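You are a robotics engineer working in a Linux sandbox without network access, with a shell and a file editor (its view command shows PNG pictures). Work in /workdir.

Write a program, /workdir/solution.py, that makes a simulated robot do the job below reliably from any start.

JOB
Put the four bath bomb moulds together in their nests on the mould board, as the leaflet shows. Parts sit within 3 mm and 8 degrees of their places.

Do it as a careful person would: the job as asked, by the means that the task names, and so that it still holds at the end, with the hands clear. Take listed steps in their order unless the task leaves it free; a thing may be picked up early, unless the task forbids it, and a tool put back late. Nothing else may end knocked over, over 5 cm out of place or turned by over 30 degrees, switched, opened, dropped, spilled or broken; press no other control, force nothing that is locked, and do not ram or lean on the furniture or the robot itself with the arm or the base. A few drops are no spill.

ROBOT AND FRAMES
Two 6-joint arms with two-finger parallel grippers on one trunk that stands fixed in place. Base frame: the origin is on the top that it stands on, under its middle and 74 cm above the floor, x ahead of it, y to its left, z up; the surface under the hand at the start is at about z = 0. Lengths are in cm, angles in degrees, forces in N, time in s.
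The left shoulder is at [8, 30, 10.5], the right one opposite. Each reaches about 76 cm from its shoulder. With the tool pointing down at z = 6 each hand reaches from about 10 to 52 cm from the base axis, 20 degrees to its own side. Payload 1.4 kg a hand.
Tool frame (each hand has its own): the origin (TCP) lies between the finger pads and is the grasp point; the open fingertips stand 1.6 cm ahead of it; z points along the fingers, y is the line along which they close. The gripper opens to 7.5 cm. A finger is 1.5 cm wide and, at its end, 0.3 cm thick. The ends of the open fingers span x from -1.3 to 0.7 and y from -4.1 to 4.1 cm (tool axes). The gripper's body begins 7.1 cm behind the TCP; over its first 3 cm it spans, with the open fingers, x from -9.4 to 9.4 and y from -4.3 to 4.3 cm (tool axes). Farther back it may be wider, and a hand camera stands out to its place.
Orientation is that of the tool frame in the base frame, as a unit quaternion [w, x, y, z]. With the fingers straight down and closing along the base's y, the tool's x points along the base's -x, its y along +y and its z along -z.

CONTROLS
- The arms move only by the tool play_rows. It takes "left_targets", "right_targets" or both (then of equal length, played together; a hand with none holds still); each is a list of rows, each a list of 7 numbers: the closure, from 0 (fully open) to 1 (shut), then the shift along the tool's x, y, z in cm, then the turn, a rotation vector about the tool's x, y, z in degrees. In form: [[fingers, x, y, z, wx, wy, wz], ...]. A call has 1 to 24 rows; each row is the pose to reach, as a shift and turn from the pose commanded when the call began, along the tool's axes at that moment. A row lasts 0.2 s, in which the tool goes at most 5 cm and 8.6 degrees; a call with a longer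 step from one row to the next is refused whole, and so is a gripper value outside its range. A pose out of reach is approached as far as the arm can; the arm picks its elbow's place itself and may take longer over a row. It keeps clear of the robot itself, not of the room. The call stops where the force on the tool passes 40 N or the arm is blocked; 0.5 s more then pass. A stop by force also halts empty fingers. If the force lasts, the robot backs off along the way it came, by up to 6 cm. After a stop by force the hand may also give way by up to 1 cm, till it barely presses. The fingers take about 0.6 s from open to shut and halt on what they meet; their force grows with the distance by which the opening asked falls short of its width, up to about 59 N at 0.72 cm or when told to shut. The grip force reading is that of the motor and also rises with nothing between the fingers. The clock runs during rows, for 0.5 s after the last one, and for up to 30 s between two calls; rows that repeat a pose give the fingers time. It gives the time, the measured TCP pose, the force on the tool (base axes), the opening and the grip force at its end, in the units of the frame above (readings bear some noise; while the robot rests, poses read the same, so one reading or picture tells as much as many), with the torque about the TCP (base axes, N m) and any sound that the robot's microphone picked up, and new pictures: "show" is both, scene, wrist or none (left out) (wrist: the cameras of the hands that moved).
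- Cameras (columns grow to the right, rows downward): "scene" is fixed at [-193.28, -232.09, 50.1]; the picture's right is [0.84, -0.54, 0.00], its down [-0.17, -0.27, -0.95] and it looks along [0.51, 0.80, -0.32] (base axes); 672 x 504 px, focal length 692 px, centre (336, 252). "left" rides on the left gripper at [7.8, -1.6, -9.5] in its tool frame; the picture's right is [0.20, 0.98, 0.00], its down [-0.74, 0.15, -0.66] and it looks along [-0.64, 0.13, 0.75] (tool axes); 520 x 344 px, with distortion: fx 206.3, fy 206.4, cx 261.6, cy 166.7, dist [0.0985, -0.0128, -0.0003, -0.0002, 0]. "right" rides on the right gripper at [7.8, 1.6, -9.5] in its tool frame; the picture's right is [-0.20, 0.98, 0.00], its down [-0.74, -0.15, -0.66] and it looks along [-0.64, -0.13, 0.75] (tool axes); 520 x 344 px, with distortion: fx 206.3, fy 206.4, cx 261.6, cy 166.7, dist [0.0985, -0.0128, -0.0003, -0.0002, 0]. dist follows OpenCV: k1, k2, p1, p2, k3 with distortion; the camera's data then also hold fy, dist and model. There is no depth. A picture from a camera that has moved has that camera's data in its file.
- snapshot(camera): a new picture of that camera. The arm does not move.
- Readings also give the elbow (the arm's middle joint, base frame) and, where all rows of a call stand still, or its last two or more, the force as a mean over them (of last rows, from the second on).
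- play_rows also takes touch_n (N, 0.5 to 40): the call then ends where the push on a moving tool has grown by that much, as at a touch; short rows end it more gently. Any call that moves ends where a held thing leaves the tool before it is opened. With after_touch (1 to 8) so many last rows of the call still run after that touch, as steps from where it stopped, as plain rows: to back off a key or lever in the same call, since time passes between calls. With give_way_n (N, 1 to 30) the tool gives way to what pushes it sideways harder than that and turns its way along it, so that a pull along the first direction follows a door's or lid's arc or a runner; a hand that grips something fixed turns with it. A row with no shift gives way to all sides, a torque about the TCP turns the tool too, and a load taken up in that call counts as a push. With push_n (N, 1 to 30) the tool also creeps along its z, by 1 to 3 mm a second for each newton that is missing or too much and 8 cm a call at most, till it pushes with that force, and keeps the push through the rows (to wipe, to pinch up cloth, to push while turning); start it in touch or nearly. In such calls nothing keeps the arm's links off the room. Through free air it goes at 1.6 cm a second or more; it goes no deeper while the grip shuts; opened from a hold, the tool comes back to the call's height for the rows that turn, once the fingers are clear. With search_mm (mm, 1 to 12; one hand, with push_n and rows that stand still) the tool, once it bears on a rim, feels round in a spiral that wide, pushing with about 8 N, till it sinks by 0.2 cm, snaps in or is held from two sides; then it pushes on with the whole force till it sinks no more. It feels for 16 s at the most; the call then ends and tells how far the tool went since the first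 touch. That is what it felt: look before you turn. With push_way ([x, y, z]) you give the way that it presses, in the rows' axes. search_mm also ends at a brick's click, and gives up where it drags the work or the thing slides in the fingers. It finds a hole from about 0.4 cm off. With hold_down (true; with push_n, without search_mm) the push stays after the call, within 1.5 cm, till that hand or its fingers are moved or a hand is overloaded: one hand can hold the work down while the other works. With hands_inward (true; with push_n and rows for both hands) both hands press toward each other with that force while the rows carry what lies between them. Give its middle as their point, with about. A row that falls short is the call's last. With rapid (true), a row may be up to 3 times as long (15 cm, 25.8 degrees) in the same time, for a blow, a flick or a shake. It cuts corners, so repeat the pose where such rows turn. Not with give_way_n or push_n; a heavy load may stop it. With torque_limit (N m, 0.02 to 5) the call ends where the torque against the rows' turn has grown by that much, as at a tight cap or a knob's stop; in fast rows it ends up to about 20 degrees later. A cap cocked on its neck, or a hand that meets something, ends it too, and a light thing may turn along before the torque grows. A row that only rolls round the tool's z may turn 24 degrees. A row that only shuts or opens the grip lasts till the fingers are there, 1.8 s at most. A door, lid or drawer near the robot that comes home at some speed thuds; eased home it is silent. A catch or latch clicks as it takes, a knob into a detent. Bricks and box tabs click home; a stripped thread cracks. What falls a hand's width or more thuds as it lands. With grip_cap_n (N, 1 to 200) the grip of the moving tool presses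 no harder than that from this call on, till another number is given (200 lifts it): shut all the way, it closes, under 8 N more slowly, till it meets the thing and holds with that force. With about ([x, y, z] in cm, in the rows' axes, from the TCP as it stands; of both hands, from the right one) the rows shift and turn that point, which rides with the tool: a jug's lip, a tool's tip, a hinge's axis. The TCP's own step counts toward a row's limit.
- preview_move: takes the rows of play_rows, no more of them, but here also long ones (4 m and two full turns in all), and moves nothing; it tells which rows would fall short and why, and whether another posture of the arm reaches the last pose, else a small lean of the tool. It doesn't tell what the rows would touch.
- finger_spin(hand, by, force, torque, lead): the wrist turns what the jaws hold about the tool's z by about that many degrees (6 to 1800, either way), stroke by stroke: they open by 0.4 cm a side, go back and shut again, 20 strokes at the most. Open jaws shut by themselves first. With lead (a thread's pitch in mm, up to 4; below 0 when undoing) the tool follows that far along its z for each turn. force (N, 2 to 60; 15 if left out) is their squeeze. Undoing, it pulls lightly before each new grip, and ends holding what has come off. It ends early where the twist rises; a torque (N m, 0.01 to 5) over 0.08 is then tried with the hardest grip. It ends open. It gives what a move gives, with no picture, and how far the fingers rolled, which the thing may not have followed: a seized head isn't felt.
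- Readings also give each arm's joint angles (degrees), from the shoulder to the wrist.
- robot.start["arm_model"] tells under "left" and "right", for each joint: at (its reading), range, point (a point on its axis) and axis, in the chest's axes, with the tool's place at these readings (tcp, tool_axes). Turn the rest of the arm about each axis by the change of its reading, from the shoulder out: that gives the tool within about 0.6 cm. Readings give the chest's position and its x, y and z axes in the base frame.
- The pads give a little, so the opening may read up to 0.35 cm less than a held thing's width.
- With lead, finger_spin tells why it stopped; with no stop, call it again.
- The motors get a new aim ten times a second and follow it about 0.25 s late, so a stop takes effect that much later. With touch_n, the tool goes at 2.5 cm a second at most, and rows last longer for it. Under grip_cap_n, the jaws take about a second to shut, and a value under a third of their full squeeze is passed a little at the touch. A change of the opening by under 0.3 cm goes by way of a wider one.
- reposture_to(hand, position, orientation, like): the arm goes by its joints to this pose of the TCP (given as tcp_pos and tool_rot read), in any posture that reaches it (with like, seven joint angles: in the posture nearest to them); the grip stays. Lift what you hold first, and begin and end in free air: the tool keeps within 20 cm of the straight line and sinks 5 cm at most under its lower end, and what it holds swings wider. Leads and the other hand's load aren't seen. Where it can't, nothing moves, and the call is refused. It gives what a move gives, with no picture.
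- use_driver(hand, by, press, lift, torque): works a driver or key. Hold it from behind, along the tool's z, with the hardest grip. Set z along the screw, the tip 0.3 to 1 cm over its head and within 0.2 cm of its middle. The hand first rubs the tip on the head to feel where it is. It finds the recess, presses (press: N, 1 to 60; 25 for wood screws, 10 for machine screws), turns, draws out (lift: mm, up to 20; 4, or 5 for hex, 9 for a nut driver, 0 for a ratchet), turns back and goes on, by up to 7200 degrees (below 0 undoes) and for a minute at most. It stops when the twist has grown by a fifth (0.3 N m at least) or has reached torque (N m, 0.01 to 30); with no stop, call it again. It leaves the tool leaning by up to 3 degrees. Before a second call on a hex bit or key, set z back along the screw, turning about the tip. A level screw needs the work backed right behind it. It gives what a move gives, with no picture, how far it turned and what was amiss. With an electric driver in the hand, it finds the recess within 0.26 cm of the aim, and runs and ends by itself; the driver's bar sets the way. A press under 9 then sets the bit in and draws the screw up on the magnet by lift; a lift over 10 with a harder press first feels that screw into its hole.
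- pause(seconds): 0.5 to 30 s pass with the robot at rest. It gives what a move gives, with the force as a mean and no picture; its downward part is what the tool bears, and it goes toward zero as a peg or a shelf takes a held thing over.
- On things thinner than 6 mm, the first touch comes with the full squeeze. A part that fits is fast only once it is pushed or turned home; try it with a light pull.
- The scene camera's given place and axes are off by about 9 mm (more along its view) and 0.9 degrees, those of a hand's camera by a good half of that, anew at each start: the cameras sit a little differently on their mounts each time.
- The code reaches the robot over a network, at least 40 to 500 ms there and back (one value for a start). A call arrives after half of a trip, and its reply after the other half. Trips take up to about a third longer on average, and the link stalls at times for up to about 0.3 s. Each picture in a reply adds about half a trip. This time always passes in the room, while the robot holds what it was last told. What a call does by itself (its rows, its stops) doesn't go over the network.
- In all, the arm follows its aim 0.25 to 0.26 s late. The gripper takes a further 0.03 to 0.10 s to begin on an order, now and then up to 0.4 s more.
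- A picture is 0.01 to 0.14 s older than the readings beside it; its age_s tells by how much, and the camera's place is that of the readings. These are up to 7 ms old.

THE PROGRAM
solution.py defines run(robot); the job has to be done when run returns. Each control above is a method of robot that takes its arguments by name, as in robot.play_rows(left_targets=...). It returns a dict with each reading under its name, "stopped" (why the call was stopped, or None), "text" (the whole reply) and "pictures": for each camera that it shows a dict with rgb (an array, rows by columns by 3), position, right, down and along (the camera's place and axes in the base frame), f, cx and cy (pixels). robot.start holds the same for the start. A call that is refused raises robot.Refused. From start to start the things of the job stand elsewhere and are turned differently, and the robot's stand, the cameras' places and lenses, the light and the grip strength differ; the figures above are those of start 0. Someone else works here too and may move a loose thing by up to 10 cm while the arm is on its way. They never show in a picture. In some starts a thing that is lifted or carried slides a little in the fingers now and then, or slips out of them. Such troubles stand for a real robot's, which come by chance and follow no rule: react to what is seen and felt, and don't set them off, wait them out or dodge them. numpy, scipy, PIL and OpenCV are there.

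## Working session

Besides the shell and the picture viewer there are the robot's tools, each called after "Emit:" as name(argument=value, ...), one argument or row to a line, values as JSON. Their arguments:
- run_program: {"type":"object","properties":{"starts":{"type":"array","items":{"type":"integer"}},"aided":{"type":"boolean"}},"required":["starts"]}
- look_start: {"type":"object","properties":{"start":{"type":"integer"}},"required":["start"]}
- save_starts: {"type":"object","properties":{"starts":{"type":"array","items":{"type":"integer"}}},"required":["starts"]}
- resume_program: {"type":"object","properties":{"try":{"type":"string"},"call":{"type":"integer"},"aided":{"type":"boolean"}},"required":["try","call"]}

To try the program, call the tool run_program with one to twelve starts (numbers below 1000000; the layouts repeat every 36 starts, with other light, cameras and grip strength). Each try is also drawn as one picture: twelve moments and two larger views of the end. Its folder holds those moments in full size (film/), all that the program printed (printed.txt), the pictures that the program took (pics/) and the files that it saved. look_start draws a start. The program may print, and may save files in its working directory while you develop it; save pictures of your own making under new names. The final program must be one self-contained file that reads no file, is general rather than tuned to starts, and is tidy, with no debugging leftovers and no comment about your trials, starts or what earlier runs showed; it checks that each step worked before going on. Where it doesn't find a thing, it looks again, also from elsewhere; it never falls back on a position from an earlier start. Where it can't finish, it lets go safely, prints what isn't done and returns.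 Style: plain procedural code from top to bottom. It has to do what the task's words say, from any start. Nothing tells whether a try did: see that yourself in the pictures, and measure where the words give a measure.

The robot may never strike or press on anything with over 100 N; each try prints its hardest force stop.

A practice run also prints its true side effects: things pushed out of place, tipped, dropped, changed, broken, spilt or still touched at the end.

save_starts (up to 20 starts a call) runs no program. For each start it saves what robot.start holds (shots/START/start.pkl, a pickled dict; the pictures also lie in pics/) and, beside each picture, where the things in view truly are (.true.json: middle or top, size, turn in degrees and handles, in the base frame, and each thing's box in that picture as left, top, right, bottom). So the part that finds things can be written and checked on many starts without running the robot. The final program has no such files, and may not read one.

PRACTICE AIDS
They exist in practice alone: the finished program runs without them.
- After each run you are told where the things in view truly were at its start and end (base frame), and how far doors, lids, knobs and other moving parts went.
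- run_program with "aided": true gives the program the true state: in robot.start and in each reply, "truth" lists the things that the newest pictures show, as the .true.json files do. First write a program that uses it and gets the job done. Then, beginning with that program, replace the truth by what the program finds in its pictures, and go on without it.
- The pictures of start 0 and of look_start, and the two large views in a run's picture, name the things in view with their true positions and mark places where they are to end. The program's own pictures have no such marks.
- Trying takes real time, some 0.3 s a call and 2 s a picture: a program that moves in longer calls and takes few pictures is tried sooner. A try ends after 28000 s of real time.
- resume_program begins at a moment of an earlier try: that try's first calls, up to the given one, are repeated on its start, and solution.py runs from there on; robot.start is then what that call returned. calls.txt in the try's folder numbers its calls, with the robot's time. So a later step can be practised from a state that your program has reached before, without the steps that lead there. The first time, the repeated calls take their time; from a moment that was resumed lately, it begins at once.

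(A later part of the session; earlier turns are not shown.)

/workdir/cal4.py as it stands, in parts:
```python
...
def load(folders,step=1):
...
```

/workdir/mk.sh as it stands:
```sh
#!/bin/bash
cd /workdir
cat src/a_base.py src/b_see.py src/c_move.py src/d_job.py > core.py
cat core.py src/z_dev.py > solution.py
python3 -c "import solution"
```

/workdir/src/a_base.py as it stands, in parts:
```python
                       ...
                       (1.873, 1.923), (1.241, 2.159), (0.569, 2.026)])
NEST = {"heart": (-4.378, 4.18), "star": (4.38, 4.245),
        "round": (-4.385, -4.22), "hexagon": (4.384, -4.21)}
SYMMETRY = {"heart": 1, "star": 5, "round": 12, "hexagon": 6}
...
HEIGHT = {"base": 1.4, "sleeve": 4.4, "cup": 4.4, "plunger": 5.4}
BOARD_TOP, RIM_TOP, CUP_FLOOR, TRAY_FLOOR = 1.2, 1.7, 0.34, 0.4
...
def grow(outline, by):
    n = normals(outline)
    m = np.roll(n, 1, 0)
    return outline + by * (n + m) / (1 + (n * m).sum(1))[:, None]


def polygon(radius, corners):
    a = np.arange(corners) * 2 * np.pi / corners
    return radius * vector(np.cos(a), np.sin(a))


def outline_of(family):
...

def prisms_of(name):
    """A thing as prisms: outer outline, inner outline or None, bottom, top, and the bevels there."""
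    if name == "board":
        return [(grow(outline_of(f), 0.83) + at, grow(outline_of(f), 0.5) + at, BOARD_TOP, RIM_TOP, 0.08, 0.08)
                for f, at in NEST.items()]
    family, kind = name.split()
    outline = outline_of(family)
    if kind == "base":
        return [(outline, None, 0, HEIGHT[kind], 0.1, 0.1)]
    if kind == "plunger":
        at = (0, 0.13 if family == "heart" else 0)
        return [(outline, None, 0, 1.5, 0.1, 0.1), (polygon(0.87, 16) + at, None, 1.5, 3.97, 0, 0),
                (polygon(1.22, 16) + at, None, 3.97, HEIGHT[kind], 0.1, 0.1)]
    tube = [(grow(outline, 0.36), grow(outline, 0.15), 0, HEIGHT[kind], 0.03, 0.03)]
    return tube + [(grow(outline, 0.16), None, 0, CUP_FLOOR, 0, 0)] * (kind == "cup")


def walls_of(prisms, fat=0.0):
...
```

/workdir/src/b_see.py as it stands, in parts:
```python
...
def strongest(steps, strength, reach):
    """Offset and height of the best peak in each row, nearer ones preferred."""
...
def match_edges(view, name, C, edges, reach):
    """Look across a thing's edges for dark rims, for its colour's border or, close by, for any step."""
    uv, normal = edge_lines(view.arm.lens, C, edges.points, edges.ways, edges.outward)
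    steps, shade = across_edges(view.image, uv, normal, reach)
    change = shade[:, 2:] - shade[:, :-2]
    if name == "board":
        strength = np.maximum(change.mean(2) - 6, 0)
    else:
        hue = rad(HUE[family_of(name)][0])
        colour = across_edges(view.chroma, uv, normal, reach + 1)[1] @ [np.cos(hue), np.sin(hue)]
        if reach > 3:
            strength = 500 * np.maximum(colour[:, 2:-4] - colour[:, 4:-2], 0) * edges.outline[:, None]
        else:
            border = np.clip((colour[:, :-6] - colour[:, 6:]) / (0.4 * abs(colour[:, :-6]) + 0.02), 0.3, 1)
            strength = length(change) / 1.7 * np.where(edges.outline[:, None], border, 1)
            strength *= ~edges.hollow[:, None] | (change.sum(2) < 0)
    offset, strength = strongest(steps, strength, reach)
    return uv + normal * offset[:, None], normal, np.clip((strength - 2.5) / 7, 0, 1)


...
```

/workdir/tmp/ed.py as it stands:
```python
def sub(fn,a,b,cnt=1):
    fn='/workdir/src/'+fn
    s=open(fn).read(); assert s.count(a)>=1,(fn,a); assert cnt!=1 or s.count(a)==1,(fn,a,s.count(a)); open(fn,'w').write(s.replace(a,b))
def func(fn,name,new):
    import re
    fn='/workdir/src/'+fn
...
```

```bash
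cd /workdir; cat src/d_job.py
```

```text
# ---------------------------------------------------------------- planning grasps

def grasps_of(name):
    """Tool poses in a part's frame, each with the part's width there, an opening and a cost.

    For tight places there are grasps with a narrow opening, and with the hand banked to one side.
    """
    family, kind = name.split()
    outline = SHAPES[name].prisms[2 if kind == "plunger" else 0][0]
    if kind == "plunger" or family == "round":
        lines = [(angle, 0) for angle in range(0, 180, 15)]
    else:
        lines = {"heart": [(41, 0), (-41, 0), (0, 0.4), (90, 1), (17, 1.2), (-17, 1.2), (67, 1.6), (-67, 1.6)],
                 "hexagon": [(30 * k, 1.6 * (k % 2 == 0)) for k in range(6)],
                 "star": [(72 * k, 0) for k in range(5)]}[family]
    depth, spare, bank = {"base": (0.8, 2.2, 8), "plunger": (1.15, 3.6, 12)}.get(kind, (2.2, 2.2, 12))
    styles = [(spare, 0, 0), (1.1, 0, 0.7), (1.5, rad(bank), 2), (1.5, -rad(bank), 2)]
    rows = []
    for angle, cost in lines:
        axes = turn(2, rad(angle))[:2, :2]
        across, along = (outline @ axes).T
        ends = [along[across > across.max() - 0.04], along[across < across.min() + 0.04]]
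        centre = axes @ [(across.max() + across.min()) / 2, (max(map(min, ends)) + min(map(max, ends))) / 2]
        if kind == "plunger" or family == "round":
            centre = outline.mean(0)
        for side, lean, (spare, bank, extra) in product((90, -90), rad(LEANS), styles):
            G = flat(0, 0, 0, rad(angle + side)) @ pose(turn(0, bank)) @ hand_pose((0, 0, 0), 0, lean)
            pad, tips = apply(G, [(-0.15, 0, 1.6 - depth / 2)])[0], apply(G, FINGER_POINTS[:2] * (1, 0, 1))
            G[:3, 3] = (*(centre - pad[:2]), HEIGHT[kind] - depth - tips[:, 2].min())
            rows.append((G, np.ptp(across), min(np.ptp(across) + spare, FULL_OPENING),
                         cost + extra + ((lean - rad(14)) / rad(28)) ** 2))
    return Record(**dict(zip(("poses", "widths", "openings", "costs"), map(np.array, zip(*rows)))), depth=depth)


GRASPS = {name: grasps_of(name) for name in ORDER}


def backed_off(T, rise):
    """Tool poses drawn back, between straight up and along the fingers, until they are higher by rise."""
    way = np.array([0, 0, 0.6]) - T[..., :3, 2]
    return pose(t=way * rise / way[..., 2:]) @ T


def pick_costs(S, arm, name, T):
    """For tool poses at a part: how awkward it is to get there with open fingers."""
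    opening, skip = GRASPS[name].openings, [name]
    if S.things[name].on == "board":
        skip += ["board"] + [other for other in ORDER if family_of(other) == family_of(name)]
    return (pose_costs(S, arm, T, opening, skip)
            + 0.5 * pose_costs(S, arm, backed_off(T, GRASPS[name].depth + 2.5), opening, skip))


def holder_of(name):
    """The part that another one goes over or into, if any."""
    family, kind = name.split()
    tube = family + (" sleeve" if family + " sleeve" in ORDER else " cup")
    return {"sleeve": family + " base", "plunger": tube}.get(kind)


def seat_of(name):
    """A part's place in the board's frame, and how high above it the part begins to engage."""
    rest, entry = 0, HEIGHT["base"] if kind_of(name) == "sleeve" else RIM_TOP - BOARD_TOP
    if kind_of(name) == "plunger":
        rest = CUP_FLOOR if kind_of(holder_of(name)) == "cup" else HEIGHT["base"]
        entry = HEIGHT["sleeve"] - rest
    return flat(*NEST[family_of(name)], BOARD_TOP + rest), entry


def turns_of(name):
    return flat(0, 0, 0, np.arange(SYMMETRY[family_of(name)]) * period_of(name))


def seat_costs(S, arm, name, grasps):
    """For each grasp and each of the part's like turns: how awkward it is to seat it."""
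    seat, entry = seat_of(name)
    T = where(S, "board") @ seat @ turns_of(name) @ grasps[:, None]
    opening = GRASPS[name].widths.max() + 1.2
    skip = ["board"] + [other for other in ORDER if family_of(other) == family_of(name)]
    return (pose_costs(S, arm, T, opening, skip) + pose_costs(S, arm, raised(T, entry + 1.5), opening, skip)) * 0.7


def plain_cells(S, view, xs, ys):
    """Which cells of the table a picture shows to be bare, and which it shows at all."""
    grey = cv2.GaussianBlur(view.image.mean(2), (0, 0), 1.0)
    slope = np.hypot(*np.gradient(np.log(grey + 20)))
    busy = ((slope > 0.022) | (length(view.chroma) > 0.05)).astype(np.uint8)
    busy, shown = from_above(S, view, cv2.dilate(busy, np.ones((5, 5))), xs, ys, 0.0)
    return shown & (busy == 0), shown


def free_spots(S, name):
    """Bare places on the table, well away from everything else, to set a part down."""
    xs, ys = np.arange(10, 46, 0.5), np.arange(-40, 40, 0.5) + S.leaflet[1, 3]
    disc = cv2.getStructuringElement(cv2.MORPH_ELLIPSE, (15, 15))
    bare = np.any([cv2.erode(plain_cells(S, view, xs, ys)[0].astype(np.uint8), disc, borderValue=0)
                   for view in S.views], 0)
    spots = vector(*np.meshgrid(xs, ys), 0.0)[::3, ::3][bare[::3, ::3]]
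    posts = [post for other, thing in S.things.items() if other not in ("board", name) and thing.on not in HANDS
             for post in posts_of(S, other)] + [(0, 0, 8, 9)] + [(*arm.base[:2], 10, 9) for arm in S.arms.values()]
    gaps = [post_gaps(spots, posts + S.shunned), hull_gaps(spots, apply(S.leaflet, box_corners((0, -21, -9), (20, 21, 9)))),
            hull_gaps(spots, apply(where(S, "board"), box_corners((-9, -9, -9), (9, 9, 9)))) + 1]
    chosen = []
    for spot in spots[np.argsort(-np.min(gaps, 0))][:np.sum(np.min(gaps, 0) > 5)]:
        if all(length(spot - other) > 4 for other in chosen):
            chosen.append(spot)
    return np.reshape(chosen, (-1, 3))


def rest_costs(S, name, rests):
    """For poses of a part on the table: how awkward it is to bring it from there to its seat."""
    grasps, best = GRASPS[name], np.full(rests.shape[:-2], np.inf)
    for arm in S.arms.values():
        costs = grasps.costs + seat_costs(S, arm, name, grasps.poses).min(1)
        for k in np.argsort(costs)[:24]:
            if costs[k] < np.inf:
                T = rests @ grasps.poses[k]
                best = np.minimum(best, costs[k] + 1.5 * pose_costs(S, arm, T, grasps.openings[k], [name]))
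    return best


def rests_for(S, name):
    spots = free_spots(S, name)
    rests = flat(spots[:, :1], spots[:, 1:2], 0.1, rad(np.arange(0, 360, 30))).reshape(-1, 4, 4)
    return rests, rest_costs(S, name, rests)


def plan_move(S, name):
    """Choose an arm and a grasp that bring a part to its seat or, failing that, to a better place."""
    grasps, plans, picks = GRASPS[name], [], {}
    for hand, arm in S.arms.items():
        picks[hand] = grasps.costs + pick_costs(S, arm, name, where(S, name) @ grasps.poses)
        picks[hand] += [2 * S.failed.count((name, hand, k)) for k in range(len(grasps.costs))]
        costs = picks[hand] + seat_costs(S, arm, name, grasps.poses).min(1)
        plans.append(Record(cost=costs.min(), arm=arm, grasp=costs.argmin(), rest=None))
    if min(plan.cost for plan in plans) > 3:
        rests, onward = rests_for(S, name)
        for hand, arm in S.arms.items():
            for k in np.argsort(picks[hand])[:10]:
                if picks[hand][k] < np.inf and len(rests):
                    costs = onward + 1.5 * pose_costs(S, arm, rests @ grasps.poses[k], grasps.openings[k], [name])
                    plans.append(Record(cost=picks[hand][k] + costs.min() + 2, arm=arm, grasp=k,
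                                        rest=rests[costs.argmin()]))
    plan = min(plans, key=lambda plan: plan.cost)
    if plan.cost == np.inf:
        raise Trouble("no grasp brings the %s to its nest" % name)
    return plan


# ---------------------------------------------------------------- picking and placing

def on_board(S):
    return ["board"] + [name for name, thing in S.things.items() if thing.on == "board"]


def move_thing(S, name, on, spread):
    """Note that a part, where it is now, has passed to a hand, the board or the table."""
    under = tool_now(S, S.arms[on]) if on in HANDS else where(S, "board") if on == "board" else np.eye(4)
    set_thing(S, name, on, inv(under) @ where(S, name), spread)


def see_part(S, arm, name):
    """Look whether a part that is not held is still there, or near by."""
    view = look(S, arm)
    if S.things[name].on == "board":
        return name in observe(S, view, on_board(S))
    S.views.append(view)
    return name in find_parts(S, view, [name])


def pick(S, name):
    """Plan, check by sight that the part is still as planned, grip it and lift it."""
    for _ in range(4):
        plan = plan_move(S, name)
        arm, grasps = plan.arm, GRASPS[name]
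        G, planned = grasps.poses[plan.grasp], where(S, name)
        S.failed.append((name, arm.hand, plan.grasp))
        set_opening(S, arm, grasps.openings[plan.grasp])
        travel(S, arm, backed_off(planned @ G, grasps.depth + 2.5))
        if not see_part(S, arm, name):
            raise Lost(name)
        S.failed.pop()
        change = twist(inv(planned) @ where(S, name))
        if length(change[:3]) < 1.5 and length(change[3:]) < rad(12):
            break
    else:
        raise Trouble("the %s does not keep its place" % name)
    S.failed.append((name, arm.hand, plan.grasp))
    for rise, tolerance in ((grasps.depth + 1.0, 0.15), (0.3, 0.1)):
        creep(S, arm, backed_off(where(S, name) @ G, rise), tolerance, 2)
        if name not in observe(S, look(S, arm), [name]):
            raise Lost(name)
    creep(S, arm, where(S, name) @ G, 0.07)
    set_opening(S, arm, 0)
    stand(S, arm)
    if not -0.7 < arm.opening - grasps.widths[plan.grasp] < 0.4:
        set_opening(S, arm, grasps.openings[plan.grasp])
        raise Lost(name)
    move_thing(S, name, arm.hand, (0.25, 0.15, 2, 5))
    arm.held, arm.attempts = name, 0
    lift = seat_of(name)[1] + 1 if np.any(where(S, name)[2, 3] > 1) else 2.0
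    creep(S, arm, raised(tool_now(S, arm), lift), 0.3, 1)
    see_load(S, arm, look(S, arm))
    S.failed.pop()
    return plan


def check_grip(arm):
    if arm.opening < 1:
        raise Trouble("the %s has left the fingers" % arm.held)


def see_load(S, arm, view):
    """Measure how the part sits in the fingers."""
    name = arm.held
    check_grip(arm)
    T = own_pose(S, name)
    guesses = [(arm.hand, T, (0.3, 0.3, 4, 6))]
    guesses += [(arm.hand, pose(turn(1, rad(swing)), (0, 0, slide)) @ T, (0.4, 0.4, 6, 6))
                for slide, swing in ((0.6, 0), (0, 14), (0, -14), (0.6, 14), (0.6, -14))]
    if not (locate(S, view, name, guesses[:1], (12, 8, 5, 3, 3, 2, 2), 0.65)
            or locate(S, view, name, guesses, (16, 12, 8, 5, 3, 3, 2, 2), 0.55)):
        raise Trouble("the %s does not show in the fingers" % name)


def carry(S, arm, T, tolerance=0.05, tries=3):
    """Creep until the held part is at T."""
    creep(S, arm, T @ inv(own_pose(S, arm.held)), tolerance, tries)
    check_grip(arm)


def see_work(S, arm):
    """One picture of the held part and the board, which shows how they stand to each other."""
    view, name = look(S, arm), arm.held
    check_grip(arm)
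    loosen(S, name, (0.015, 0.015, 0.15, 0.15))
    loosen(S, "board", (0.01, 0, 0, 0.03))
    seen = observe(S, view, on_board(S) + [name])
    if name not in seen:
        see_load(S, arm, view)
    if not set(seen) - {name}:
        if not (find_board(S, view) and observe(S, view, on_board(S) + [name])):
            raise Lost("board")


def miss_of(name, T, goal):
    """How far a part's bottom outline is off to the side of a goal, and how far above it."""
    outline = SHAPES[name].prisms[0][0] * (family_of(name) != "round")
    points = np.c_[outline, np.zeros(len(outline))]
    off = apply(inv(goal) @ T, points) - points
    return length(off[:, :2]).max(), off[:, 2].mean()


def let_go(S, arm, on):
    """Open the fingers a little and draw them out over the part."""
    name = arm.held
    move_thing(S, name, on, (0.15, 0.1, 1.5, 3))
    arm.held = None
    set_opening(S, arm, arm.opening + 1.4)
    stand(S, arm)
    creep(S, arm, backed_off(tool_now(S, arm), GRASPS[name].depth + 2.5), 0.5, 1)


def insert(S, arm, name):
    """Bring the held part over its seat, line it up by sight, lower it and let go."""
    seat, entry = seat_of(name)
    holder, kin = holder_of(name), [other for other in ORDER if family_of(other) == family_of(name)]
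    for _ in range(4):
        costs = seat_costs(S, arm, name, inv(own_pose(S, name))[None])[0]
        if costs.min() == np.inf:
            raise Trouble("this grasp does not reach the nest of the %s" % name)
        like, board = turns_of(name)[costs.argmin()], where(S, "board")
        over = raised(board @ seat @ like @ inv(own_pose(S, name)), entry + np.arange(5, 1, -0.5))
        travel(S, arm, over[np.argmax(pose_costs(S, arm, over, arm.opening, kin) < np.inf)])
        see_work(S, arm)
        change = twist(inv(board) @ where(S, "board"))
        if length(change[:3]) < 1.5 and length(change[3:]) < rad(8):
            break

    def goal(height, toward_holder):
        """The part's pose at a height over its seat, drawn a share of the way to where its holder stands."""
        off = np.zeros(6)
        if holder:
            T = inv(seat) @ own_pose(S, holder)
            off = np.r_[T[:2, 3], 0, 0, 0, wrap(yaw_of(T), period_of(name)) * (family_of(name) != "round")]
        return raised(where(S, "board") @ seat @ nudge(off * toward_holder) @ like, height)

    def line_up(height, toward_holder, tolerance, looks):
        for _ in range(looks):
            carry(S, arm, goal(height, toward_holder), tolerance / 2)
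            see_work(S, arm)
            aside, above = miss_of(name, where(S, name), goal(height, toward_holder))
            if aside < tolerance and abs(above) < 0.15:
                break
        return aside, above

    if line_up(entry + 1.2, 1, 0.2, 3)[0] > 0.5 or line_up(entry + 0.35, 1, 0.06, 5)[0] > 0.13:
        raise Trouble("the %s cannot be lined up" % name)
    heights = {"sleeve": [(entry - 0.45, 0.9), (0.6, 0.3)], "plunger": [(entry - 0.5, 1), (entry / 2, 1)]}
    for height, toward_holder in heights.get(kind_of(name), []):
        carry(S, arm, goal(height, toward_holder), 0.06, 2)
    for attempt in range(2):
        last = goal(0.15 if kind_of(name) == "plunger" else 0.06, 0.8 if kind_of(name) == "plunger" else 0.2)
        carry(S, arm, last, 0.06, 2)
        see_work(S, arm)
        aside, above = miss_of(name, where(S, name), last)
        if aside < 0.15 and above < 0.17:
            break
    if above > 0.25 or tilt_of(where(S, name)) > rad(4):
        carry(S, arm, raised(where(S, name), max(entry + 1 - above, 1)), 0.3, 1)
        raise Trouble("the %s does not go down" % name)
    let_go(S, arm, "board")


def is_seated(S, name):
    seat = seat_of(name)[0]
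    T = inv(seat) @ own_pose(S, name)
    turned = abs(wrap(yaw_of(T), period_of(name))) * (family_of(name) != "round")
    return length(T[:2, 3]) < 0.25 and abs(T[2, 3]) < 0.2 and turned < rad(6) and tilt_of(T) < rad(4)


def set_down(S, arm, name, rest):
    """Stand the held part on the table, having looked that the place is bare."""
    over = raised(rest @ inv(own_pose(S, name)), np.arange(7, 2, -1.0))
    travel(S, arm, over[np.argmax(pose_costs(S, arm, over, arm.opening) < np.inf)])
    view = look(S, arm)
    see_load(S, arm, view)
    view.free &= cv2.dilate(silhouette(arm.lens, name, in_camera(S, view, name)).astype(np.uint8),
                            np.ones((17, 17))) == 0
    bare, shown = plain_cells(S, view, *(rest[:2, 3:] + np.arange(-2.5, 2.6, 0.5)))
    if (shown & ~bare).sum() > 25:
        S.shunned.append((*rest[:2, 3], 0, 9))
        raise Trouble("the place for the %s is taken" % name)
    carry(S, arm, raised(rest, 1.2), 0.2, 2)
    carry(S, arm, rest, 0.1, 2)
    let_go(S, arm, "table")


def put_away(S, arm):
    """Stand the held part on a bare place from which it can be picked afresh."""
    name = arm.held
    rests, costs = rests_for(S, name)
    if len(rests):
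        costs = np.minimum(costs, 20) + 1.5 * pose_costs(S, arm, rests @ inv(own_pose(S, name)), arm.opening + 1.4)
    if costs.min(initial=np.inf) == np.inf:
        raise Trouble("there is no place to put the %s down" % name)
    set_down(S, arm, name, rests[costs.argmin()])


def advance(S, name):
    """Bring a part from wherever it is to its seat, or to a place from which that can be done."""
    if "board" in S.lost:
        search_board(S)
    arm = S.arms.get(S.things[name].on) if name in S.things else None
    if arm is None:
        if (name in S.lost or name not in S.things) and not search_parts(S, [name]):
            raise Trouble("the %s is not to be seen" % name)
        plan = pick(S, name)
        arm = plan.arm
        if plan.rest is not None:
            return set_down(S, arm, name, plan.rest)
    arm.attempts += 1
    if arm.attempts > 3:
        return put_away(S, arm)
    insert(S, arm, name)
    if not see_part(S, arm, name):
        raise Lost(name)
    if is_seated(S, name):
        S.done.append(name)


def recover(S, trouble):
    """Note what has got lost, and draw a hand that is among the things up into the open."""
    if isinstance(trouble, Lost):
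        S.lost.add(trouble.args[0])
    for arm in S.arms.values():
        if arm.held:
            stand(S, arm)
        if arm.held and arm.opening < 1:
            S.lost.add(arm.held)
            set_thing(S, arm.held, "table", flat(*where(S, arm.held)[:2, 3], 0), (5, 0, 0, 0))
            arm.held = None
        rise = 9 - tool_now(S, arm)[2, 3]
        if rise > 0:
            T = tool_now(S, arm)
            creep(S, arm, raised(T, min(rise, 3)) if arm.held else backed_off(T, min(rise, 3)), 0.5, 1)


def put_in_place(S, name):
    """Keep at a part until it is seated. Tells whether it is."""
    for _ in range(12):
        try:
            advance(S, name)
        except Trouble as trouble:
            print("%s: %s" % (name, "lost sight of the %s" % trouble if isinstance(trouble, Lost) else trouble))
            try:
                recover(S, trouble)
            except Trouble:
                pass
        if name in S.done:
            return True
    return False


def run(robot):
    S = new_world(robot)
    survey(S)
    study_board(S)
    for view in S.views:
        find_parts(S, view, ORDER)
    missing = [name for name in ORDER if name not in S.things]
    if missing:
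        search_parts(S, missing)
    find_leaflet(S, S.views)
    for name in ORDER:
        if not put_in_place(S, name):
            break
    for arm in S.arms.values():
        park(S, arm)
```

```bash
cd /workdir; cat src/z_dev.py; cat rp.py; cat tmp/ed.py; cat lay.py; ls runs
```

```text
# ================================================================ development hooks
import pickle, time, sys, traceback
np.set_printoptions(precision=2, suppress=True, linewidth=200)
DEV = Record(log=None, calls=[], truth={}, S=None, t0=time.time(), n=0, fits=[], fresh=set(), shots={}, open=None, last=None)


def say(*a):
    print('[%d]' % len(DEV.calls), *a, file=DEV.log, flush=True)


class Proxy:
    def __init__(self, robot):
        self.r, self.start, self.Refused = robot, robot.start, robot.Refused
        self.note(robot.start)

    def note(self, reply):
        if reply.get('pictures'):
            DEV.fresh = set()
        for t in reply.get('truth') or []:
            o = DEV.truth.get(t['name'])
            if o and DEV.S and 'hose' not in t['name'] and (length(np.subtract(o['centre'], t['centre'])) > .5 or abs(o.get('tilt', 0) - t.get('tilt', 0)) > 8) and t['name'].replace(' mould', '') not in [a.held for a in DEV.S.arms.values()] + [DEV.last]:
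                say('MOVED', t['name'], o['centre'], o.get('yaw'), '->', t['centre'], t.get('yaw'), t.get('tilt'))
            DEV.truth[t['name']] = t
            DEV.fresh.add(t['name'])

    def __getattr__(self, name):
        def call(**k):
            if DEV.open is not None:
                DEV.shots[DEV.open]['after'], DEV.open = snap(DEV.S), None
            try:
                reply = getattr(self.r, name)(**k)
            except self.Refused as e:
                DEV.calls.append((name, k, str(e)))
                say('REFUSED', name, e)
                raise
            keep = dict(reply)
            keep['pictures'] = {c: dict(p, rgb=cv2.imencode('.png', p['rgb'])[1]) for c, p in (reply.get('pictures') or {}).items()}
            keep['aim'] = {h: a.aim for h, a in DEV.S.arms.items()}
            DEV.calls.append((name, k, keep))
            self.note(reply)
            if name == 'preview_move':
                return reply
            if reply.get('stopped'):
                say('STOPPED', reply['stopped'])
            for line in reply['text'].split('\n'):
                if 'sound' in line or 'heard' in line or 'short' in line:
                    say('TEXT', line[:200])
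            return reply
        return call


def true_pose(name):
    key = 'mould board' if name == 'board' else name.replace(' ', ' mould ')
    t = DEV.truth.get(key)
    if not t or key not in DEV.fresh:
        return None
    T = flat(*t['centre'][:2], t['foot_top_z'][0], rad(t['yaw']))
    return T @ flat(0, -.15, 0) if 'star' in name else T


def compare(S, name):
    W = true_pose(name)
    if W is None or name not in S.things:
        return ''
    E = where(S, name)
    if S.things[name].on != 'table' and true_pose('board') is not None:
        W, E = inv(true_pose('board')) @ W, inv(where(S, 'board')) @ E
    return 'err %s' % np.r_[E[:3, 3] - W[:3, 3], np.degrees(wrap(yaw_of(E) - yaw_of(W), period_of(name))) * ('round' not in name)]


def hook(name, after=None, before=None):
    f = globals()[name]

    def g(*a, **k):
        if before:
            before(*a, **k)
        r = f(*a, **k)
        if after:
            after(r, *a, **k)
        return r
    globals()[name] = g


def fits():
    r = DEV.fits[-3:]
    DEV.fits = []
    return ' | '.join(r)


def short(n):
    return n if n == 'board' else n[:3] + n.split()[1][0]


def rel(S, name):
    T = inv(where(S, 'board') @ seat_of(name)[0]) @ where(S, name)
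    return 'rel %s' % np.r_[T[:3, 3], np.degrees([tilt_of(T), wrap(yaw_of(T), period_of(name))])]


def snap(S):
    return dict(things={n: dict(vars(t)) for n, t in S.things.items()}, state=S.state.copy(), cov=S.cov.copy(), done=list(S.done), leaflet=S.leaflet,
                arms={h: {k: v for k, v in vars(a).items() if k != 'lens'} for h, a in S.arms.items()})


def looked(view, S, arm):
    DEV.open = len(DEV.calls)
    DEV.shots[DEV.open] = dict(hand=arm.hand, before=snap(S), after=snap(S), truth={k: DEV.truth[k] for k in DEV.fresh}, by=sys._getframe(2).f_code.co_name)


hook('look', looked)
hook('new_world', lambda r, *a: setattr(DEV, 'S', r))
hook('fit_edges', lambda r, *a: DEV.fits.append('s%d ' % r.surprise + ' '.join('%s %d/%.2f' % (short(n), *v) for n, v in r.fits.items())))
hook('find_board', lambda r, S, v: say('find_board', v.arm.hand, r, compare(S, 'board'), fits()))
hook('find_leaflet', lambda r, S, v: say('leaflet', r, r and (S.leaflet[:2, 3], round(np.degrees(yaw_of(S.leaflet)), 1))))
hook('find_parts', lambda r, S, v, w: say('find_parts', [(short(n), where(S, n)[:3, 3], compare(S, n)) for n in r] if len(w) == 1 else [short(n) for n in r], fits() if len(w) == 1 else fits()[:0]))
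hook('observe', lambda r, S, v, names, *a: say('  observe', [short(n) for n in names if n not in r] or '', compare(S, names[-1]), rel(S, names[-1]) if len(names) > 1 else '', fits()))
hook('see_load', lambda r, S, arm, v: say('  load', arm.held, 'w %.2f' % arm.opening, fits()))
hook('plan_move', lambda r, S, name: say('PLAN', name, r.arm.hand, 'cost %.2f' % r.cost, 'polar', to_polar(r.arm, where(S, name) @ GRASPS[name].poses[r.grasp])[:5] * [57.3, 1, 1, 57.3, 57.3], 'rest', None if r.rest is None else r.rest[:2, 3]))
hook('is_seated', lambda r, S, name: say('SEATED' if r else 'NOT SEATED', name, rel(S, name)))
hook('recover', before=lambda S, t: say('TROUBLE', repr(t), traceback.format_exc().count('File'), [l.split(' in ')[-1] for l in traceback.format_exc().split('\n') if 'File' in l and not l.endswith(' g')]))
hook('search', before=lambda *a: say('SEARCH'))
_run = run


def run(robot):
    DEV.log = open('log.txt', 'w')
    DEV.calls, DEV.t0, DEV.shots, DEV.open, DEV.truth = [], time.time(), {}, None, {}
    try:
        _run(Proxy(robot))
    except Exception:
        say(traceback.format_exc())
        print(traceback.format_exc()[-400:])
    S = DEV.S
    print('done', len(S.done), 'calls', len(DEV.calls), 'real', round(time.time() - DEV.t0), 'cpu', round(time.process_time()))
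    for h, arm in S.arms.items():
        say(h, np.degrees(S.state[arm.slot][:9]), S.state[arm.slot][9:12], np.degrees(S.state[arm.slot][12:15]))
    pickle.dump(dict(start=robot.start, calls=DEV.calls, shots=DEV.shots), open('calls.pkl', 'wb'))
# replay a recorded run offline; keeps snapshots of the world at every picture
import pickle,sys,copy,importlib.util,cv2,numpy as np,os,io
def load(path,name='sol'):
    sp=importlib.util.spec_from_file_location(name,path);m=importlib.util.module_from_spec(sp);sp.loader.exec_module(m);return m
class End(BaseException): pass
class Fake:
    class Refused(Exception): pass
    def __init__(s,D,stop): s.D=D;s.start=D['start'];s.i=0;s.stop=stop
    def __getattr__(s,name):
        def call(**k):
            if s.i>=min(len(s.D['calls']),s.stop): raise End
            n,kk,r=s.D['calls'][s.i]
            if n!=name or set(k)!=set(kk):
                print('diverged at',s.i+1)
                if 'show' in k:
                    while 'show' not in s.D['calls'][s.i][1]: s.i+=1
                else: s.i-=1
            n,kk,r=s.D['calls'][s.i];s.i+=1
            if isinstance(r,str): raise s.Refused(r)
            r=dict(r);r['pictures']={c:dict(p,rgb=cv2.imdecode(p['rgb'],1)) for c,p in r['pictures'].items()}
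            return r
        return call
def snap(S):
    T=copy.copy(S);T.robot=None;T.arms={h:copy.copy(a) for h,a in S.arms.items()};T.things=dict(S.things);T.state=S.state.copy();T.cov=S.cov.copy();T.done=list(S.done);T.views=list(S.views);T.failed=list(S.failed);return T
def replay(folder,stop=10**9,src=None,keep=None):
    m=load(src or folder+'/solution.py');D=pickle.load(open(folder+'/calls.pkl','rb'));F=Fake(D,stop);shots={};cur=[]
    m.DEV.log=io.StringIO();look=m.look;play=m.play
    def close():
        if cur: cur.pop().after=snap(m.DEV.S)
    def pl(*a,**k):
        close();return play(*a,**k)
    def lk(S,arm):
        v=look(S,arm)
        if keep is None or F.i in keep:
            r=m.Record(before=snap(S),view=copy.copy(v),truth=dict(m.DEV.truth),fresh=set(m.DEV.fresh));r.view.arm=r.before.arms[arm.hand];shots[F.i]=r;cur.append(r)
        return v
    m.look=lk;m.play=pl
    try: m._run(m.Proxy(F))
    except End: pass
    except Exception as e: print('ended',repr(e))
    close();return m,shots
def overlay(m,S,view,names=None,sc=4,box=None,about=None,marks=True):
    im=cv2.resize(view.rgb,None,fx=sc,fy=sc,interpolation=cv2.INTER_CUBIC);view=copy.copy(view);view.arm=S.arms[view.arm.hand]
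    for n in names or S.things:
        if n not in S.things or not marks: continue
        e=m.visible_edges(S,view,n,S.state);o=e.outline
        for u,b in zip(m.pixels(view.arm.lens,m.apply(m.in_camera(S,view,n),e.points)),o):
            cv2.circle(im,tuple(int(round(x)) for x in (u+.5)*sc-.5),1,(0,255,0) if b else (0,128,255),-1)
    if box:
        c=m.pixels(view.arm.lens,m.apply(m.in_camera(S,view,about),[(0,0,1.5)]))[0]*sc
        im=cv2.getRectSubPix(im,(box,box),(float(int(c[0])),float(int(c[1]))))
    return np.ascontiguousarray(im[::-1,::-1])
def sheet(ims,cols,fn='/workdir/tmp/m.png'):
    H=max(i.shape[0] for i in ims);W=max(i.shape[1] for i in ims)
    ims=[np.pad(i,((0,H-i.shape[0]),(0,W-i.shape[1]),(0,0))) for i in ims]
    while len(ims)%cols: ims.append(ims[0]*0)
    cv2.imwrite(fn,np.vstack([np.hstack(ims[i:i+cols]) for i in range(0,len(ims),cols)])[...,::-1])

_R={}
def shot(m,folder,i,when='before'):
    """world and view at picture call i of a run, rebuilt with module m"""
    if folder not in _R:
        _R.clear();D=pickle.load(open(folder+'/calls.pkl','rb'));_R[folder]=D,m.new_world(m.Record(start=D['start']))
    D,S0=_R[folder];sh=D['shots'][i];d=sh[when];S=snap(S0)
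    S.things={n:m.Record(**t) for n,t in d['things'].items()};S.state=d['state'].copy();S.cov=d['cov'].copy();S.done=list(d['done']);S.leaflet=d['leaflet']
    for h,a in S.arms.items(): vars(a).update(d['arms'][h])
    p=D['calls'][i-1][2]['pictures'][sh['hand']];v=m.make_view(S.arms[sh['hand']],dict(p,rgb=cv2.imdecode(p['rgb'],1)));v.truth=sh['truth'];v.by=sh['by']
    return S,v
def run_of(folder): return pickle.load(open(folder+'/calls.pkl','rb'))

def sub(fn,a,b,cnt=1):
    fn='/workdir/src/'+fn
    s=open(fn).read(); assert s.count(a)>=1,(fn,a); assert cnt!=1 or s.count(a)==1,(fn,a,s.count(a)); open(fn,'w').write(s.replace(a,b))
def func(fn,name,new):
    import re
    fn='/workdir/src/'+fn
    s=open(fn).read(); m=re.search(r'^def %s\(.*?(?=^\S|\Z)(?<!\A)'%name,s,re.S|re.M)
    i=s.index('def %s('%name) if s.startswith('def %s('%name) else s.index('\ndef %s('%name)+1
    m=re.compile(r'\n\n\n(?=\S)|\n*\Z').search(s,i)
    open(fn,'w').write(s[:i]+new.strip('\n')+(s[m.start():] if new.strip() else s[m.end():]))
# offline planning over all layouts with the true places
import json,glob,pickle,sys,numpy as np,time
import core as m
np.set_printoptions(precision=0,suppress=True,linewidth=200)
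def world(s):
    T={}
    for f in glob.glob(f'shots/{s}/pics/*.true.json'):
        for t in json.load(open(f))['things']: T[t['name']]=t
    d=pickle.load(open(f'shots/{s}/start.pkl','rb'))
    if 'arm_model' not in d: d['arm_model']=pickle.load(open('runs/007_start9/calls.pkl','rb'))['start']['arm_model']
    S=m.new_world(m.Record(start=d))
    for n in ('board',)+m.ORDER:
        t=T.get('mould board' if n=='board' else n.replace(' ',' mould '))
        if t and 'foot_top_z' in t: m.set_thing(S,n,'table',m.flat(*t['centre'][:2],t['foot_top_z'][0],m.rad(t['yaw'])),(0,0,0,0))
    if 'mould leaflet' in T: c=T['mould leaflet']['centre']
    elif 'sleeve pan' in T: c=np.add(T['sleeve pan']['centre'],(20.5,-23.5,0))
    else: c=(52.9,round((T['mould board']['centre'][1]+9)/10)*10-9)
    S.leaflet=m.flat(c[0]-10,c[1],0)
    for a in S.arms.values(): a.q=a.aim=m.inverse(a,m.from_polar(a,m.home_of(a)))
    return S,T
if __name__=='__main__':
  for s in map(int,sys.argv[1:]) if sys.argv[1:] else range(36):
    S,T=world(s);out=[]
    for n in m.ORDER:
        if n not in S.things: out.append(n+' ?');continue
        g=m.GRASPS[n];best=(np.inf,);pk=np.inf
        for h,arm in S.arms.items():
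            p=g.costs+m.pick_costs(S,arm,n,m.where(S,n)@g.poses);c=p+m.seat_costs(S,arm,n,g.poses).min(1);pk=min(pk,p.min())
            if c.min()<best[0]: best=(c.min(),h,c.argmin())
        if best[0]>3.5: out.append('%s %s direct %.1f pick %.1f'%(n,m.where(S,n)[:2,3],best[0],pk))
        m.set_thing(S,n,'board',m.seat_of(n)[0],(0,0,0,0))
    print(s,m.where(S,'board')[:2,3],'; '.join(out))
002_start1
004_start0
005_start2
005_start9
006_start9
007_start9
008_start16
009_start0
010_start0
011_start20
011_start9
```

```bash
cd /workdir; cat cal4.py; cat tmp/c1.py; cat tmp/c2.py; cat tmp/sv.py
```

```text
# shape calibration against the true poses
import sys,pickle,types,numpy as np,rp,collections
np.set_printoptions(precision=2,suppress=True,linewidth=200,sign=' ')
src=open('core.py').read().replace("return Record(points=points, ways=shape.ways[k]","return Record(k=k, on_cap=on_cap, sil=a[k] != b[k], points=points, ways=shape.ways[k]")
m=types.ModuleType('m');exec(src,m.__dict__)
key=lambda n:'mould board' if n=='board' else n.replace(' ',' mould ')
def true_pose(t,n,E):
    T=m.flat(*t['centre'][:2],0,m.rad(t['yaw']));T[2,3]=t['centre'][2]-m.HEIGHT[m.kind_of(n)]/2 if n!='board' else 0
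    if 'star' in n: T=T@m.flat(0,-.15,0)
    p=m.period_of(n);d=m.yaw_of(E)-m.yaw_of(T)
    return T@m.flat(0,0,0,d if 'round' in n else np.round(d/p)*p)
def labels(n):
    L=[]
    for pi,(outer,inner,low,high,*_) in enumerate(m.SHAPES[n].prisms):
        for ri,ring in enumerate([outer]+([] if inner is None else [inner[::-1]])):
            f=np.c_[m.normals(ring),np.zeros(len(ring))]
            for i,(a,b) in enumerate(zip(ring,np.roll(ring,-1,0))):
                E=[(m.length(b-a),0),(m.length(b-a),1)]+([(high-low,2)] if np.cross(f[i-1],f[i])[2]>0 else [])
                for l,lv in E: L+=[(pi,ri,lv)]*max(1,round(l/.3))
    return np.array(L)
LAB={n:labels(n) for n in m.SHAPES}
def load(folders,step=1):
    out=[]
    for f in folders:
        D=rp.run_of(f)
        for k in list(D['shots'])[::step]:
            S,v=rp.shot(m,f,k,'after')
            if 'board' not in S.things or not v.truth: continue
            out.append((f,k,S,v))
    return out
def setup(S,v):
    C={n:m.in_camera(S,v,n) for n in S.things};W={};good=[]
    for n in S.things:
        t=v.truth.get(key(n))
        if t and t.get('tilt',0)<2:
            W[n]=true_pose(t,n,m.where(S,n));e=m.visible_edges(S,v,n,S.state)
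            if len(e.points)>40 and m.length(C[n][:3,3])<32:
                sp,no,su=m.match_edges(v,n,C[n],e,2);er=m.edge_errors(v.arm.lens,C[n],e.points,sp,no)[0]
                if np.mean((su>.2)&(abs(er)<1))>.5: good.append(n)
    return C,W,good
import sys;sys.path.insert(0,'/workdir')
from cal4 import *
data=[]
for f,k,S,v in load(sys.argv[1:]):
    if (f.endswith('011_start20') and k>405): continue
    C,W,good=setup(S,v)
    if len(good)<2 and 'board' not in good: continue
    E={n:m.visible_edges(S,v,n,S.state) for n in good};M={n:m.match_edges(v,n,C[n],E[n],2) for n in good}
    data.append(dict(f=f,k=k,C={n:C[n] for n in good},W=W,E=E,M=M,lens=types.SimpleNamespace(focal=v.arm.lens.focal,dist=v.arm.lens.dist,centre=v.arm.lens.centre),held=v.arm.held))
print(len(data));pickle.dump(data,open('tmp/cal.pkl','wb'))
import sys;sys.path.insert(0,'/workdir')
from cal4 import *
data=pickle.load(open('tmp/cal.pkl','rb'));P={}
def pid(*k): return P.setdefault(k,len(P))
def basis(n,e):
    sh=m.SHAPES[n];L=LAB[n][e.k];kind=m.kind_of(n);kind='tube' if kind in('cup','sleeve') else kind;B=collections.defaultdict(lambda:np.zeros((len(L),3)))
    for i,(pi,ri,lv) in enumerate(L):
        f,o=sh.face[e.k[i]],sh.other[e.k[i]];pp=0 if n=='board' else pi
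        off=f if lv<2 else (f+o)/(1+f@o)
        B[pid(kind,pp,'outer' if ri==0 else 'inner')][i]=off
        fam=list(m.NEST)[pi] if n=='board' else m.family_of(n)
        B[pid('~',fam,kind,pp)][i]=off*(1-2*ri)
        if lv<2:
            if pp>0 or lv==1: B[pid(kind,pp,('low','high')[lv])][i]=(0,0,1)
            B[pid(kind,pp,ri,('lowbev','highbev')[lv])][i]=-(f if e.on_cap[i] else o)
        if n=='board':
            B[pid('nest',pi,'x')][i]=(1,0,0);B[pid('nest',pi,'y')][i]=(0,1,0)
    return dict(B)
for d in data:
    d['B']={n:basis(n,e) for n,e in d['E'].items()};ref='board' if 'board' in d['C'] else min(d['C'],key=lambda n:m.length(d['C'][n][:3,3]))
    d['cam']=d['C'][ref]@m.inv(d['W'][ref]);d['x']=np.zeros(6+6*len(d['C']))
bias={'board':pid('px','board'),'part':pid('px','part')};N=len(P);th=np.zeros(N)
sig=np.array([.5 if k[0]=='px' else .02 if k[0]=='~' else .03 if k[0]=='nest' else .08 for k in P])
for it in range(6):
    H=np.diag(sig**-2.);g=H@th;keep=[];res=collections.defaultdict(list)
    for d in data:
        nx=len(d['x']);A=np.zeros((nx+N,nx+N));b=np.zeros(nx+N);pr=np.full(nx,1e-4)
        for j,n in enumerate(d['C']):
            e=d['E'][n];sp,no,su=d['M'][n];pts=e.points+sum(th[p]*B for p,B in d['B'][n].items());s=slice(6+6*j,12+6*j)
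            tl=1 if n==d['held'] else .05;pr[s]=np.r_[.03,.03,.03 if n==d['held'] else .01,m.rad([tl,tl,.3])]**-2.
            C=m.nudge(d['x'][:6])@d['cam']@d['W'][n]@m.nudge(d['x'][s]);er,J=m.edge_errors(d['lens'],C,pts,sp,no);F=np.zeros((len(er),nx+N))
            F[:,s]=J;F[:,:6]=J@m.adjoint(C)
            for p,B in d['B'][n].items(): F[:,nx+p]=J[:,:3].__mul__(B).sum(1)
            bp=bias['board' if n=='board' else 'part'];F[:,nx+bp]=e.outline;er=er+th[bp]*e.outline
            w=su/(1+(er/(.5 if it>2 else 6/(it+1)**2))**2)/.6**2*min(1,100/(su.sum()+1));A+=F.T@(F*w[:,None]);b+=F.T@(w*er)
            for (pi,ri,lv),x,u,ol,sl in zip(LAB[n][e.k],er,su,e.outline,e.sil): res[(m.kind_of(n),0 if n=='board' else int(pi),int(ri),int(lv),'outl' if ol else 'sil' if sl else 'crease')].append((x,u))
        A[:nx,:nx]+=np.diag(pr);b[:nx]+=pr*d['x'];K=np.linalg.solve(A[:nx,:nx],np.c_[A[:nx,nx:],b[:nx]]);H+=(A[nx:,nx:]-A[nx:,:nx]@K[:,:-1])*.3;g+=(b[nx:]-A[nx:,:nx]@K[:,-1])*.3;keep.append(K)
    dt=-np.linalg.solve(H,g)*(it>0);th+=dt
    for d,K in zip(data,keep): d['x']-=K[:,-1]+K[:,:-1]@dt
sd=np.sqrt(np.diag(np.linalg.inv(H)))
print('; '.join('%s %.2f(%.2f)'%(' '.join(map(str,k)),th[i],sd[i]) for k,i in sorted(P.items(),key=str) if sd[i]<.8*sig[i]))
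for k,v in sorted(res.items()):
    x,u=np.array(v).T
    if len(x)>150: print(k,len(x),'sure %.2f med %.2f good %.2f'%(np.mean(u>.2),np.median(x[u>.2]),np.mean((u>.2)&(abs(x)<.8))))
import sys;sys.path.insert(0,'/workdir')
import core as m,rp,numpy as np
np.set_printoptions(precision=2,suppress=True,linewidth=220,floatmode='fixed',sign=' ')
f=sys.argv[1];D=rp.run_of(f);a,b=int(sys.argv[2]),int(sys.argv[3]);name=sys.argv[4]
S,v=rp.shot(m,f,min(k for k in D['shots'] if k>=a));h=v.arm.hand;arm=S.arms[h];pq=pa=pT=pV=None
for i in range(a,b+1):
    n,k,r=D['calls'][i-1]
    if n!='play_rows': continue
    m.take_readings(arm,r);q=arm.q;aim=D['calls'][i][2]['aim'][h];T=m.forward(arm,q)[:3,3]
    s=''
    if i in D['shots']:
        S2,v=rp.shot(m,f,i,'after');V=(m.inv(m.where(S2,'board'))@m.where(S2,name))[:3,3];V=m.where(S2,'board')[:3,:3]@V
        t=v.truth.get(name.replace(' ',' mould '))
        if pV is not None: s='LOOK dread %s dvis %s dtrue %s'%(T-pL,V-pV,np.subtract(t['centre'],pt))
        pV,pL,pt=V,T,t['centre']
    if pq is not None: print(i,len(k[h+'_targets']),'daim',np.degrees(aim-pa),'dq',np.degrees(q-pq),s or 'lag %s'%np.degrees(aim-q))
    pq,pa=q,aim
```

```bash
cd /workdir; python3 - <<'E'
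import json,glob
T={}
for f in glob.glob('shots/20/pics/*.true.json')+glob.glob('shots/9/pics/*.true.json'):
    for t in json.load(open(f))['things']: T[t['name']]=t
for n,t in T.items(): print({k:v for k,v in t.items() if k not in('box',)})
E
```

```text
{'name': 'mould board', 'centre': [33.4, 1.0, 0.9], 'size': [17.6, 17.6, 1.7], 'yaw': -90.0, 'tilt': 0, 'foot_top_z': [0.0, 1.7]}
{'name': 'heart mould sleeve', 'centre': [26.7, -29.4, 2.6], 'size': [5.5, 5.1, 4.4], 'yaw': -50.0, 'tilt': 0, 'foot_top_z': [0.4, 4.8]}
{'name': 'heart mould plunger', 'centre': [12.3, -11.5, 2.7], 'size': [4.8, 4.3, 5.4], 'yaw': 15.0, 'tilt': 0, 'foot_top_z': [0.0, 5.4]}
{'name': 'star mould base', 'centre': [35.2, -22.9, 1.1], 'size': [4.7, 4.5, 1.4], 'yaw': -33.0, 'tilt': 0, 'foot_top_z': [0.4, 1.8]}
{'name': 'star mould sleeve', 'centre': [51.7, 29.8, 2.2], 'size': [5.5, 5.3, 4.4], 'yaw': 8.0, 'tilt': 0, 'foot_top_z': [0.0, 4.4]}
{'name': 'star mould plunger', 'centre': [31.6, 40.0, 2.7], 'size': [4.7, 4.5, 5.4], 'yaw': -145.0, 'tilt': 0, 'foot_top_z': [0.0, 5.4]}
{'name': 'round mould cup', 'centre': [14.6, -2.8, 2.2], 'size': [5.4, 5.4, 4.4], 'yaw': 107.0, 'tilt': 0, 'foot_top_z': [0.0, 4.4]}
{'name': 'round mould plunger', 'centre': [16.0, -3.3, 2.7], 'size': [4.7, 4.7, 5.4], 'yaw': 117.0, 'tilt': 0, 'foot_top_z': [0.0, 5.4]}
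{'name': 'hexagon mould cup', 'centre': [31.7, -41.4, 2.2], 'size': [5.8, 5.1, 4.4], 'yaw': -5.0, 'tilt': 0, 'foot_top_z': [0.0, 4.4]}
{'name': 'hexagon mould plunger', 'centre': [35.7, 28.2, 3.1], 'size': [5.0, 4.3, 5.4], 'yaw': 56.0, 'tilt': 0, 'foot_top_z': [0.4, 5.8]}
{'name': 'blue hose plug', 'centre': [37.2, 51.5, 4.5], 'size': [1.5, 1.5, 5.0], 'yaw': -90.0, 'tilt': 90, 'foot_top_z': [3.8, 5.3]}
{'name': 'red hose plug', 'centre': [37.2, 46.0, 4.5], 'size': [1.5, 1.5, 5.0], 'yaw': -90.0, 'tilt': 90, 'foot_top_z': [3.8, 5.3]}
{'name': 'blue air hose', 'centre': [27.6, 35.5, 1.5], 'corners': [[22.1, 37.8, 0.2], [22.4, 32.8, 0.2], [34.9, 31.5, 4.5], [34.9, 39.5, 4.5]], 'top_z': 4.5}
{'name': 'red air hose', 'centre': [24.1, 55.0, 1.1], 'corners': [[19.4, 63.2, 0.2], [18.9, 47.5, 0.2], [34.9, 46.0, 4.5], [34.9, 64.0, 4.5]], 'top_z': 4.5}
{'name': 'mould leaflet', 'centre': [52.9, 1.0, 13.3], 'size': [42.0, 19.3, 26.5], 'yaw': -90.0, 'tilt': 0, 'foot_top_z': [0.0, 26.5]}
{'name': 'heart mould base', 'centre': [15.0, 31.8, 0.7], 'size': [4.8, 4.3, 1.4], 'yaw': -109.0, 'tilt': 0, 'foot_top_z': [0.0, 1.4]}
{'name': 'sleeve pan', 'centre': [32.4, 24.5, 0.6], 'size': [21.5, 20.0, 1.1], 'yaw': -90.0, 'tilt': 0, 'foot_top_z': [0.0, 1.1]}
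{'name': 'plunger pan', 'centre': [32.4, -22.5, 0.6], 'size': [21.5, 20.0, 1.1], 'yaw': -90.0, 'tilt': 0, 'foot_top_z': [0.0, 1.1]}
```

```bash
cd /workdir/tmp; export OMP_NUM_THREADS=1 OPENBLAS_NUM_THREADS=1; cat > p1.py <<'E'
from ed import *
sub('a_base.py','''NEST = {"heart": (-4.378, 4.18), "star": (4.38, 4.245),
        "round": (-4.385, -4.22), "hexagon": (4.384, -4.21)}''','''NEST = {"heart": (-4.33, 4.13), "star": (4.32, 4.215),
        "round": (-4.345, -4.16), "hexagon": (4.325, -4.14)}''')
func('a_base.py','prisms_of','''
def prisms_of(name):
    """A thing as prisms: outer outline, inner outline or None, bottom, top, and the bevels there."""
    if name == "board":
        return [(grow(outline_of(f), 0.81) + at, grow(outline_of(f), 0.47) + at, BOARD_TOP, RIM_TOP, 0, 0.08)
                for f, at in NEST.items()]
    family, kind = name.split()
    outline = outline_of(family)
    if kind == "base":
        return [(grow(outline, 0.03), None, 0, HEIGHT[kind], 0.16, 0.16)]
    if kind == "plunger":
        at = (0, 0.13 if family == "heart" else 0)
        return [(grow(outline, 0.03), None, 0, 1.6, 0.05, 0.12), (polygon(0.9, 16) + at, None, 1.6, 3.93, 0, 0),
                (polygon(1.26, 16) + at, None, 3.93, HEIGHT[kind], 0.1, 0.1)]
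    tube = [(grow(outline, 0.4), grow(outline, 0.15), 0, HEIGHT[kind], 0.03, 0.06)]
    return tube + [(grow(outline, 0.16), None, 0, CUP_FLOOR, 0, 0)] * (kind == "cup")
''')
sub('b_see.py','''    offset, strength = strongest(steps, strength, reach)
    return uv + normal * offset[:, None], normal,''','''    offset, strength = strongest(steps, strength, reach)
    offset += edges.outline * (0.26 if name == "board" else 0.45)
    return uv + normal * offset[:, None], normal,''')
E
python3 p1.py; cd ..; ./mk.sh; python3 tmp/c1.py runs/010_start0 runs/011_start9 runs/011_start20; python3 tmp/c2.py
```

```text
84
base 0 high 0.05(0.03); base 0 outer 0.00(0.01); base 0 0 highbev 0.03(0.02); base 0 0 lowbev 0.01(0.03); board 0 high -0.04(0.02); board 0 inner 0.02(0.01); board 0 outer -0.02(0.01); board 0 0 highbev -0.02(0.02); board 0 0 lowbev 0.01(0.02); board 0 1 highbev 0.03(0.02); board 0 1 lowbev -0.01(0.02); nest 0 x 0.01(0.01); nest 0 y 0.04(0.02); nest 1 x -0.02(0.01); nest 1 y 0.04(0.02); nest 2 x 0.02(0.02); nest 2 y 0.07(0.02); nest 3 x -0.03(0.01); nest 3 y 0.07(0.01); plunger 0 high 0.10(0.05); plunger 0 outer -0.00(0.02); plunger 0 0 highbev 0.01(0.04); plunger 0 0 lowbev -0.07(0.04); plunger 1 low 0.09(0.05); plunger 1 outer 0.00(0.02); plunger 1 0 lowbev 0.04(0.06); plunger 2 high -0.00(0.04); plunger 2 low -0.02(0.04); plunger 2 outer 0.00(0.01); plunger 2 0 highbev 0.04(0.04); plunger 2 0 lowbev -0.06(0.06); px board -0.00(0.06); px part -0.05(0.05); tube 0 high -0.01(0.03); tube 0 inner -0.00(0.02); tube 0 outer -0.00(0.02); tube 0 0 highbev 0.01(0.01); tube 0 0 lowbev -0.01(0.03); tube 0 1 highbev -0.11(0.01); ~ heart base 0 -0.00(0.01); ~ heart board 0 -0.02(0.01); ~ hexagon board 0 0.01(0.01); ~ hexagon plunger 0 0.00(0.01); ~ hexagon plunger 2 -0.01(0.01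); ~ round board 0 0.01(0.01); ~ round plunger 2 -0.00(0.02); ~ round tube 0 0.00(0.02); ~ star base 0 0.00(0.01); ~ star board 0 -0.00(0.01); ~ star plunger 0 -0.00(0.01); ~ star tube 0 -0.00(0.02)
('base', 0, 0, 0, 'outl') 609 sure 0.92 med 0.14 good 0.84
('base', 0, 0, 1, 'crease') 1415 sure 0.96 med -0.06 good 0.87
('base', 0, 0, 1, 'outl') 1742 sure 0.99 med -0.04 good 0.83
('base', 0, 0, 2, 'outl') 821 sure 0.96 med 0.10 good 0.79
('board', 0, 0, 0, 'outl') 2968 sure 0.98 med -0.03 good 0.96
('board', 0, 0, 1, 'outl') 3601 sure 0.99 med -0.03 good 0.98
('board', 0, 0, 2, 'outl') 585 sure 0.95 med 0.08 good 0.88
('board', 0, 1, 0, 'outl') 2483 sure 0.98 med -0.01 good 0.96
('board', 0, 1, 1, 'outl') 2307 sure 0.72 med -0.01 good 0.69
('plunger', 0, 0, 0, 'outl') 211 sure 0.95 med -0.03 good 0.82
('plunger', 0, 0, 1, 'crease') 206 sure 0.96 med 0.11 good 0.74
('plunger', 0, 0, 1, 'outl') 155 sure 0.95 med -0.08 good 0.88
('sleeve', 0, 0, 0, 'outl') 685 sure 0.77 med 0.02 good 0.65
('sleeve', 0, 0, 1, 'outl') 1270 sure 0.97 med 0.08 good 0.81
('sleeve', 0, 0, 1, 'sil') 413 sure 1.00 med -0.19 good 0.98
('sleeve', 0, 0, 2, 'outl') 1327 sure 1.00 med -0.06 good 0.88
('sleeve', 0, 0, 2, 'sil') 395 sure 0.99 med 0.13 good 0.96
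('sleeve', 0, 1, 1, 'crease') 1620 sure 0.45 med 0.09 good 0.32
('sleeve', 0, 1, 1, 'sil') 1075 sure 0.89 med 0.05 good 0.87
('sleeve', 0, 1, 2, 'sil') 374 sure 0.68 med -1.59 good 0.05
```

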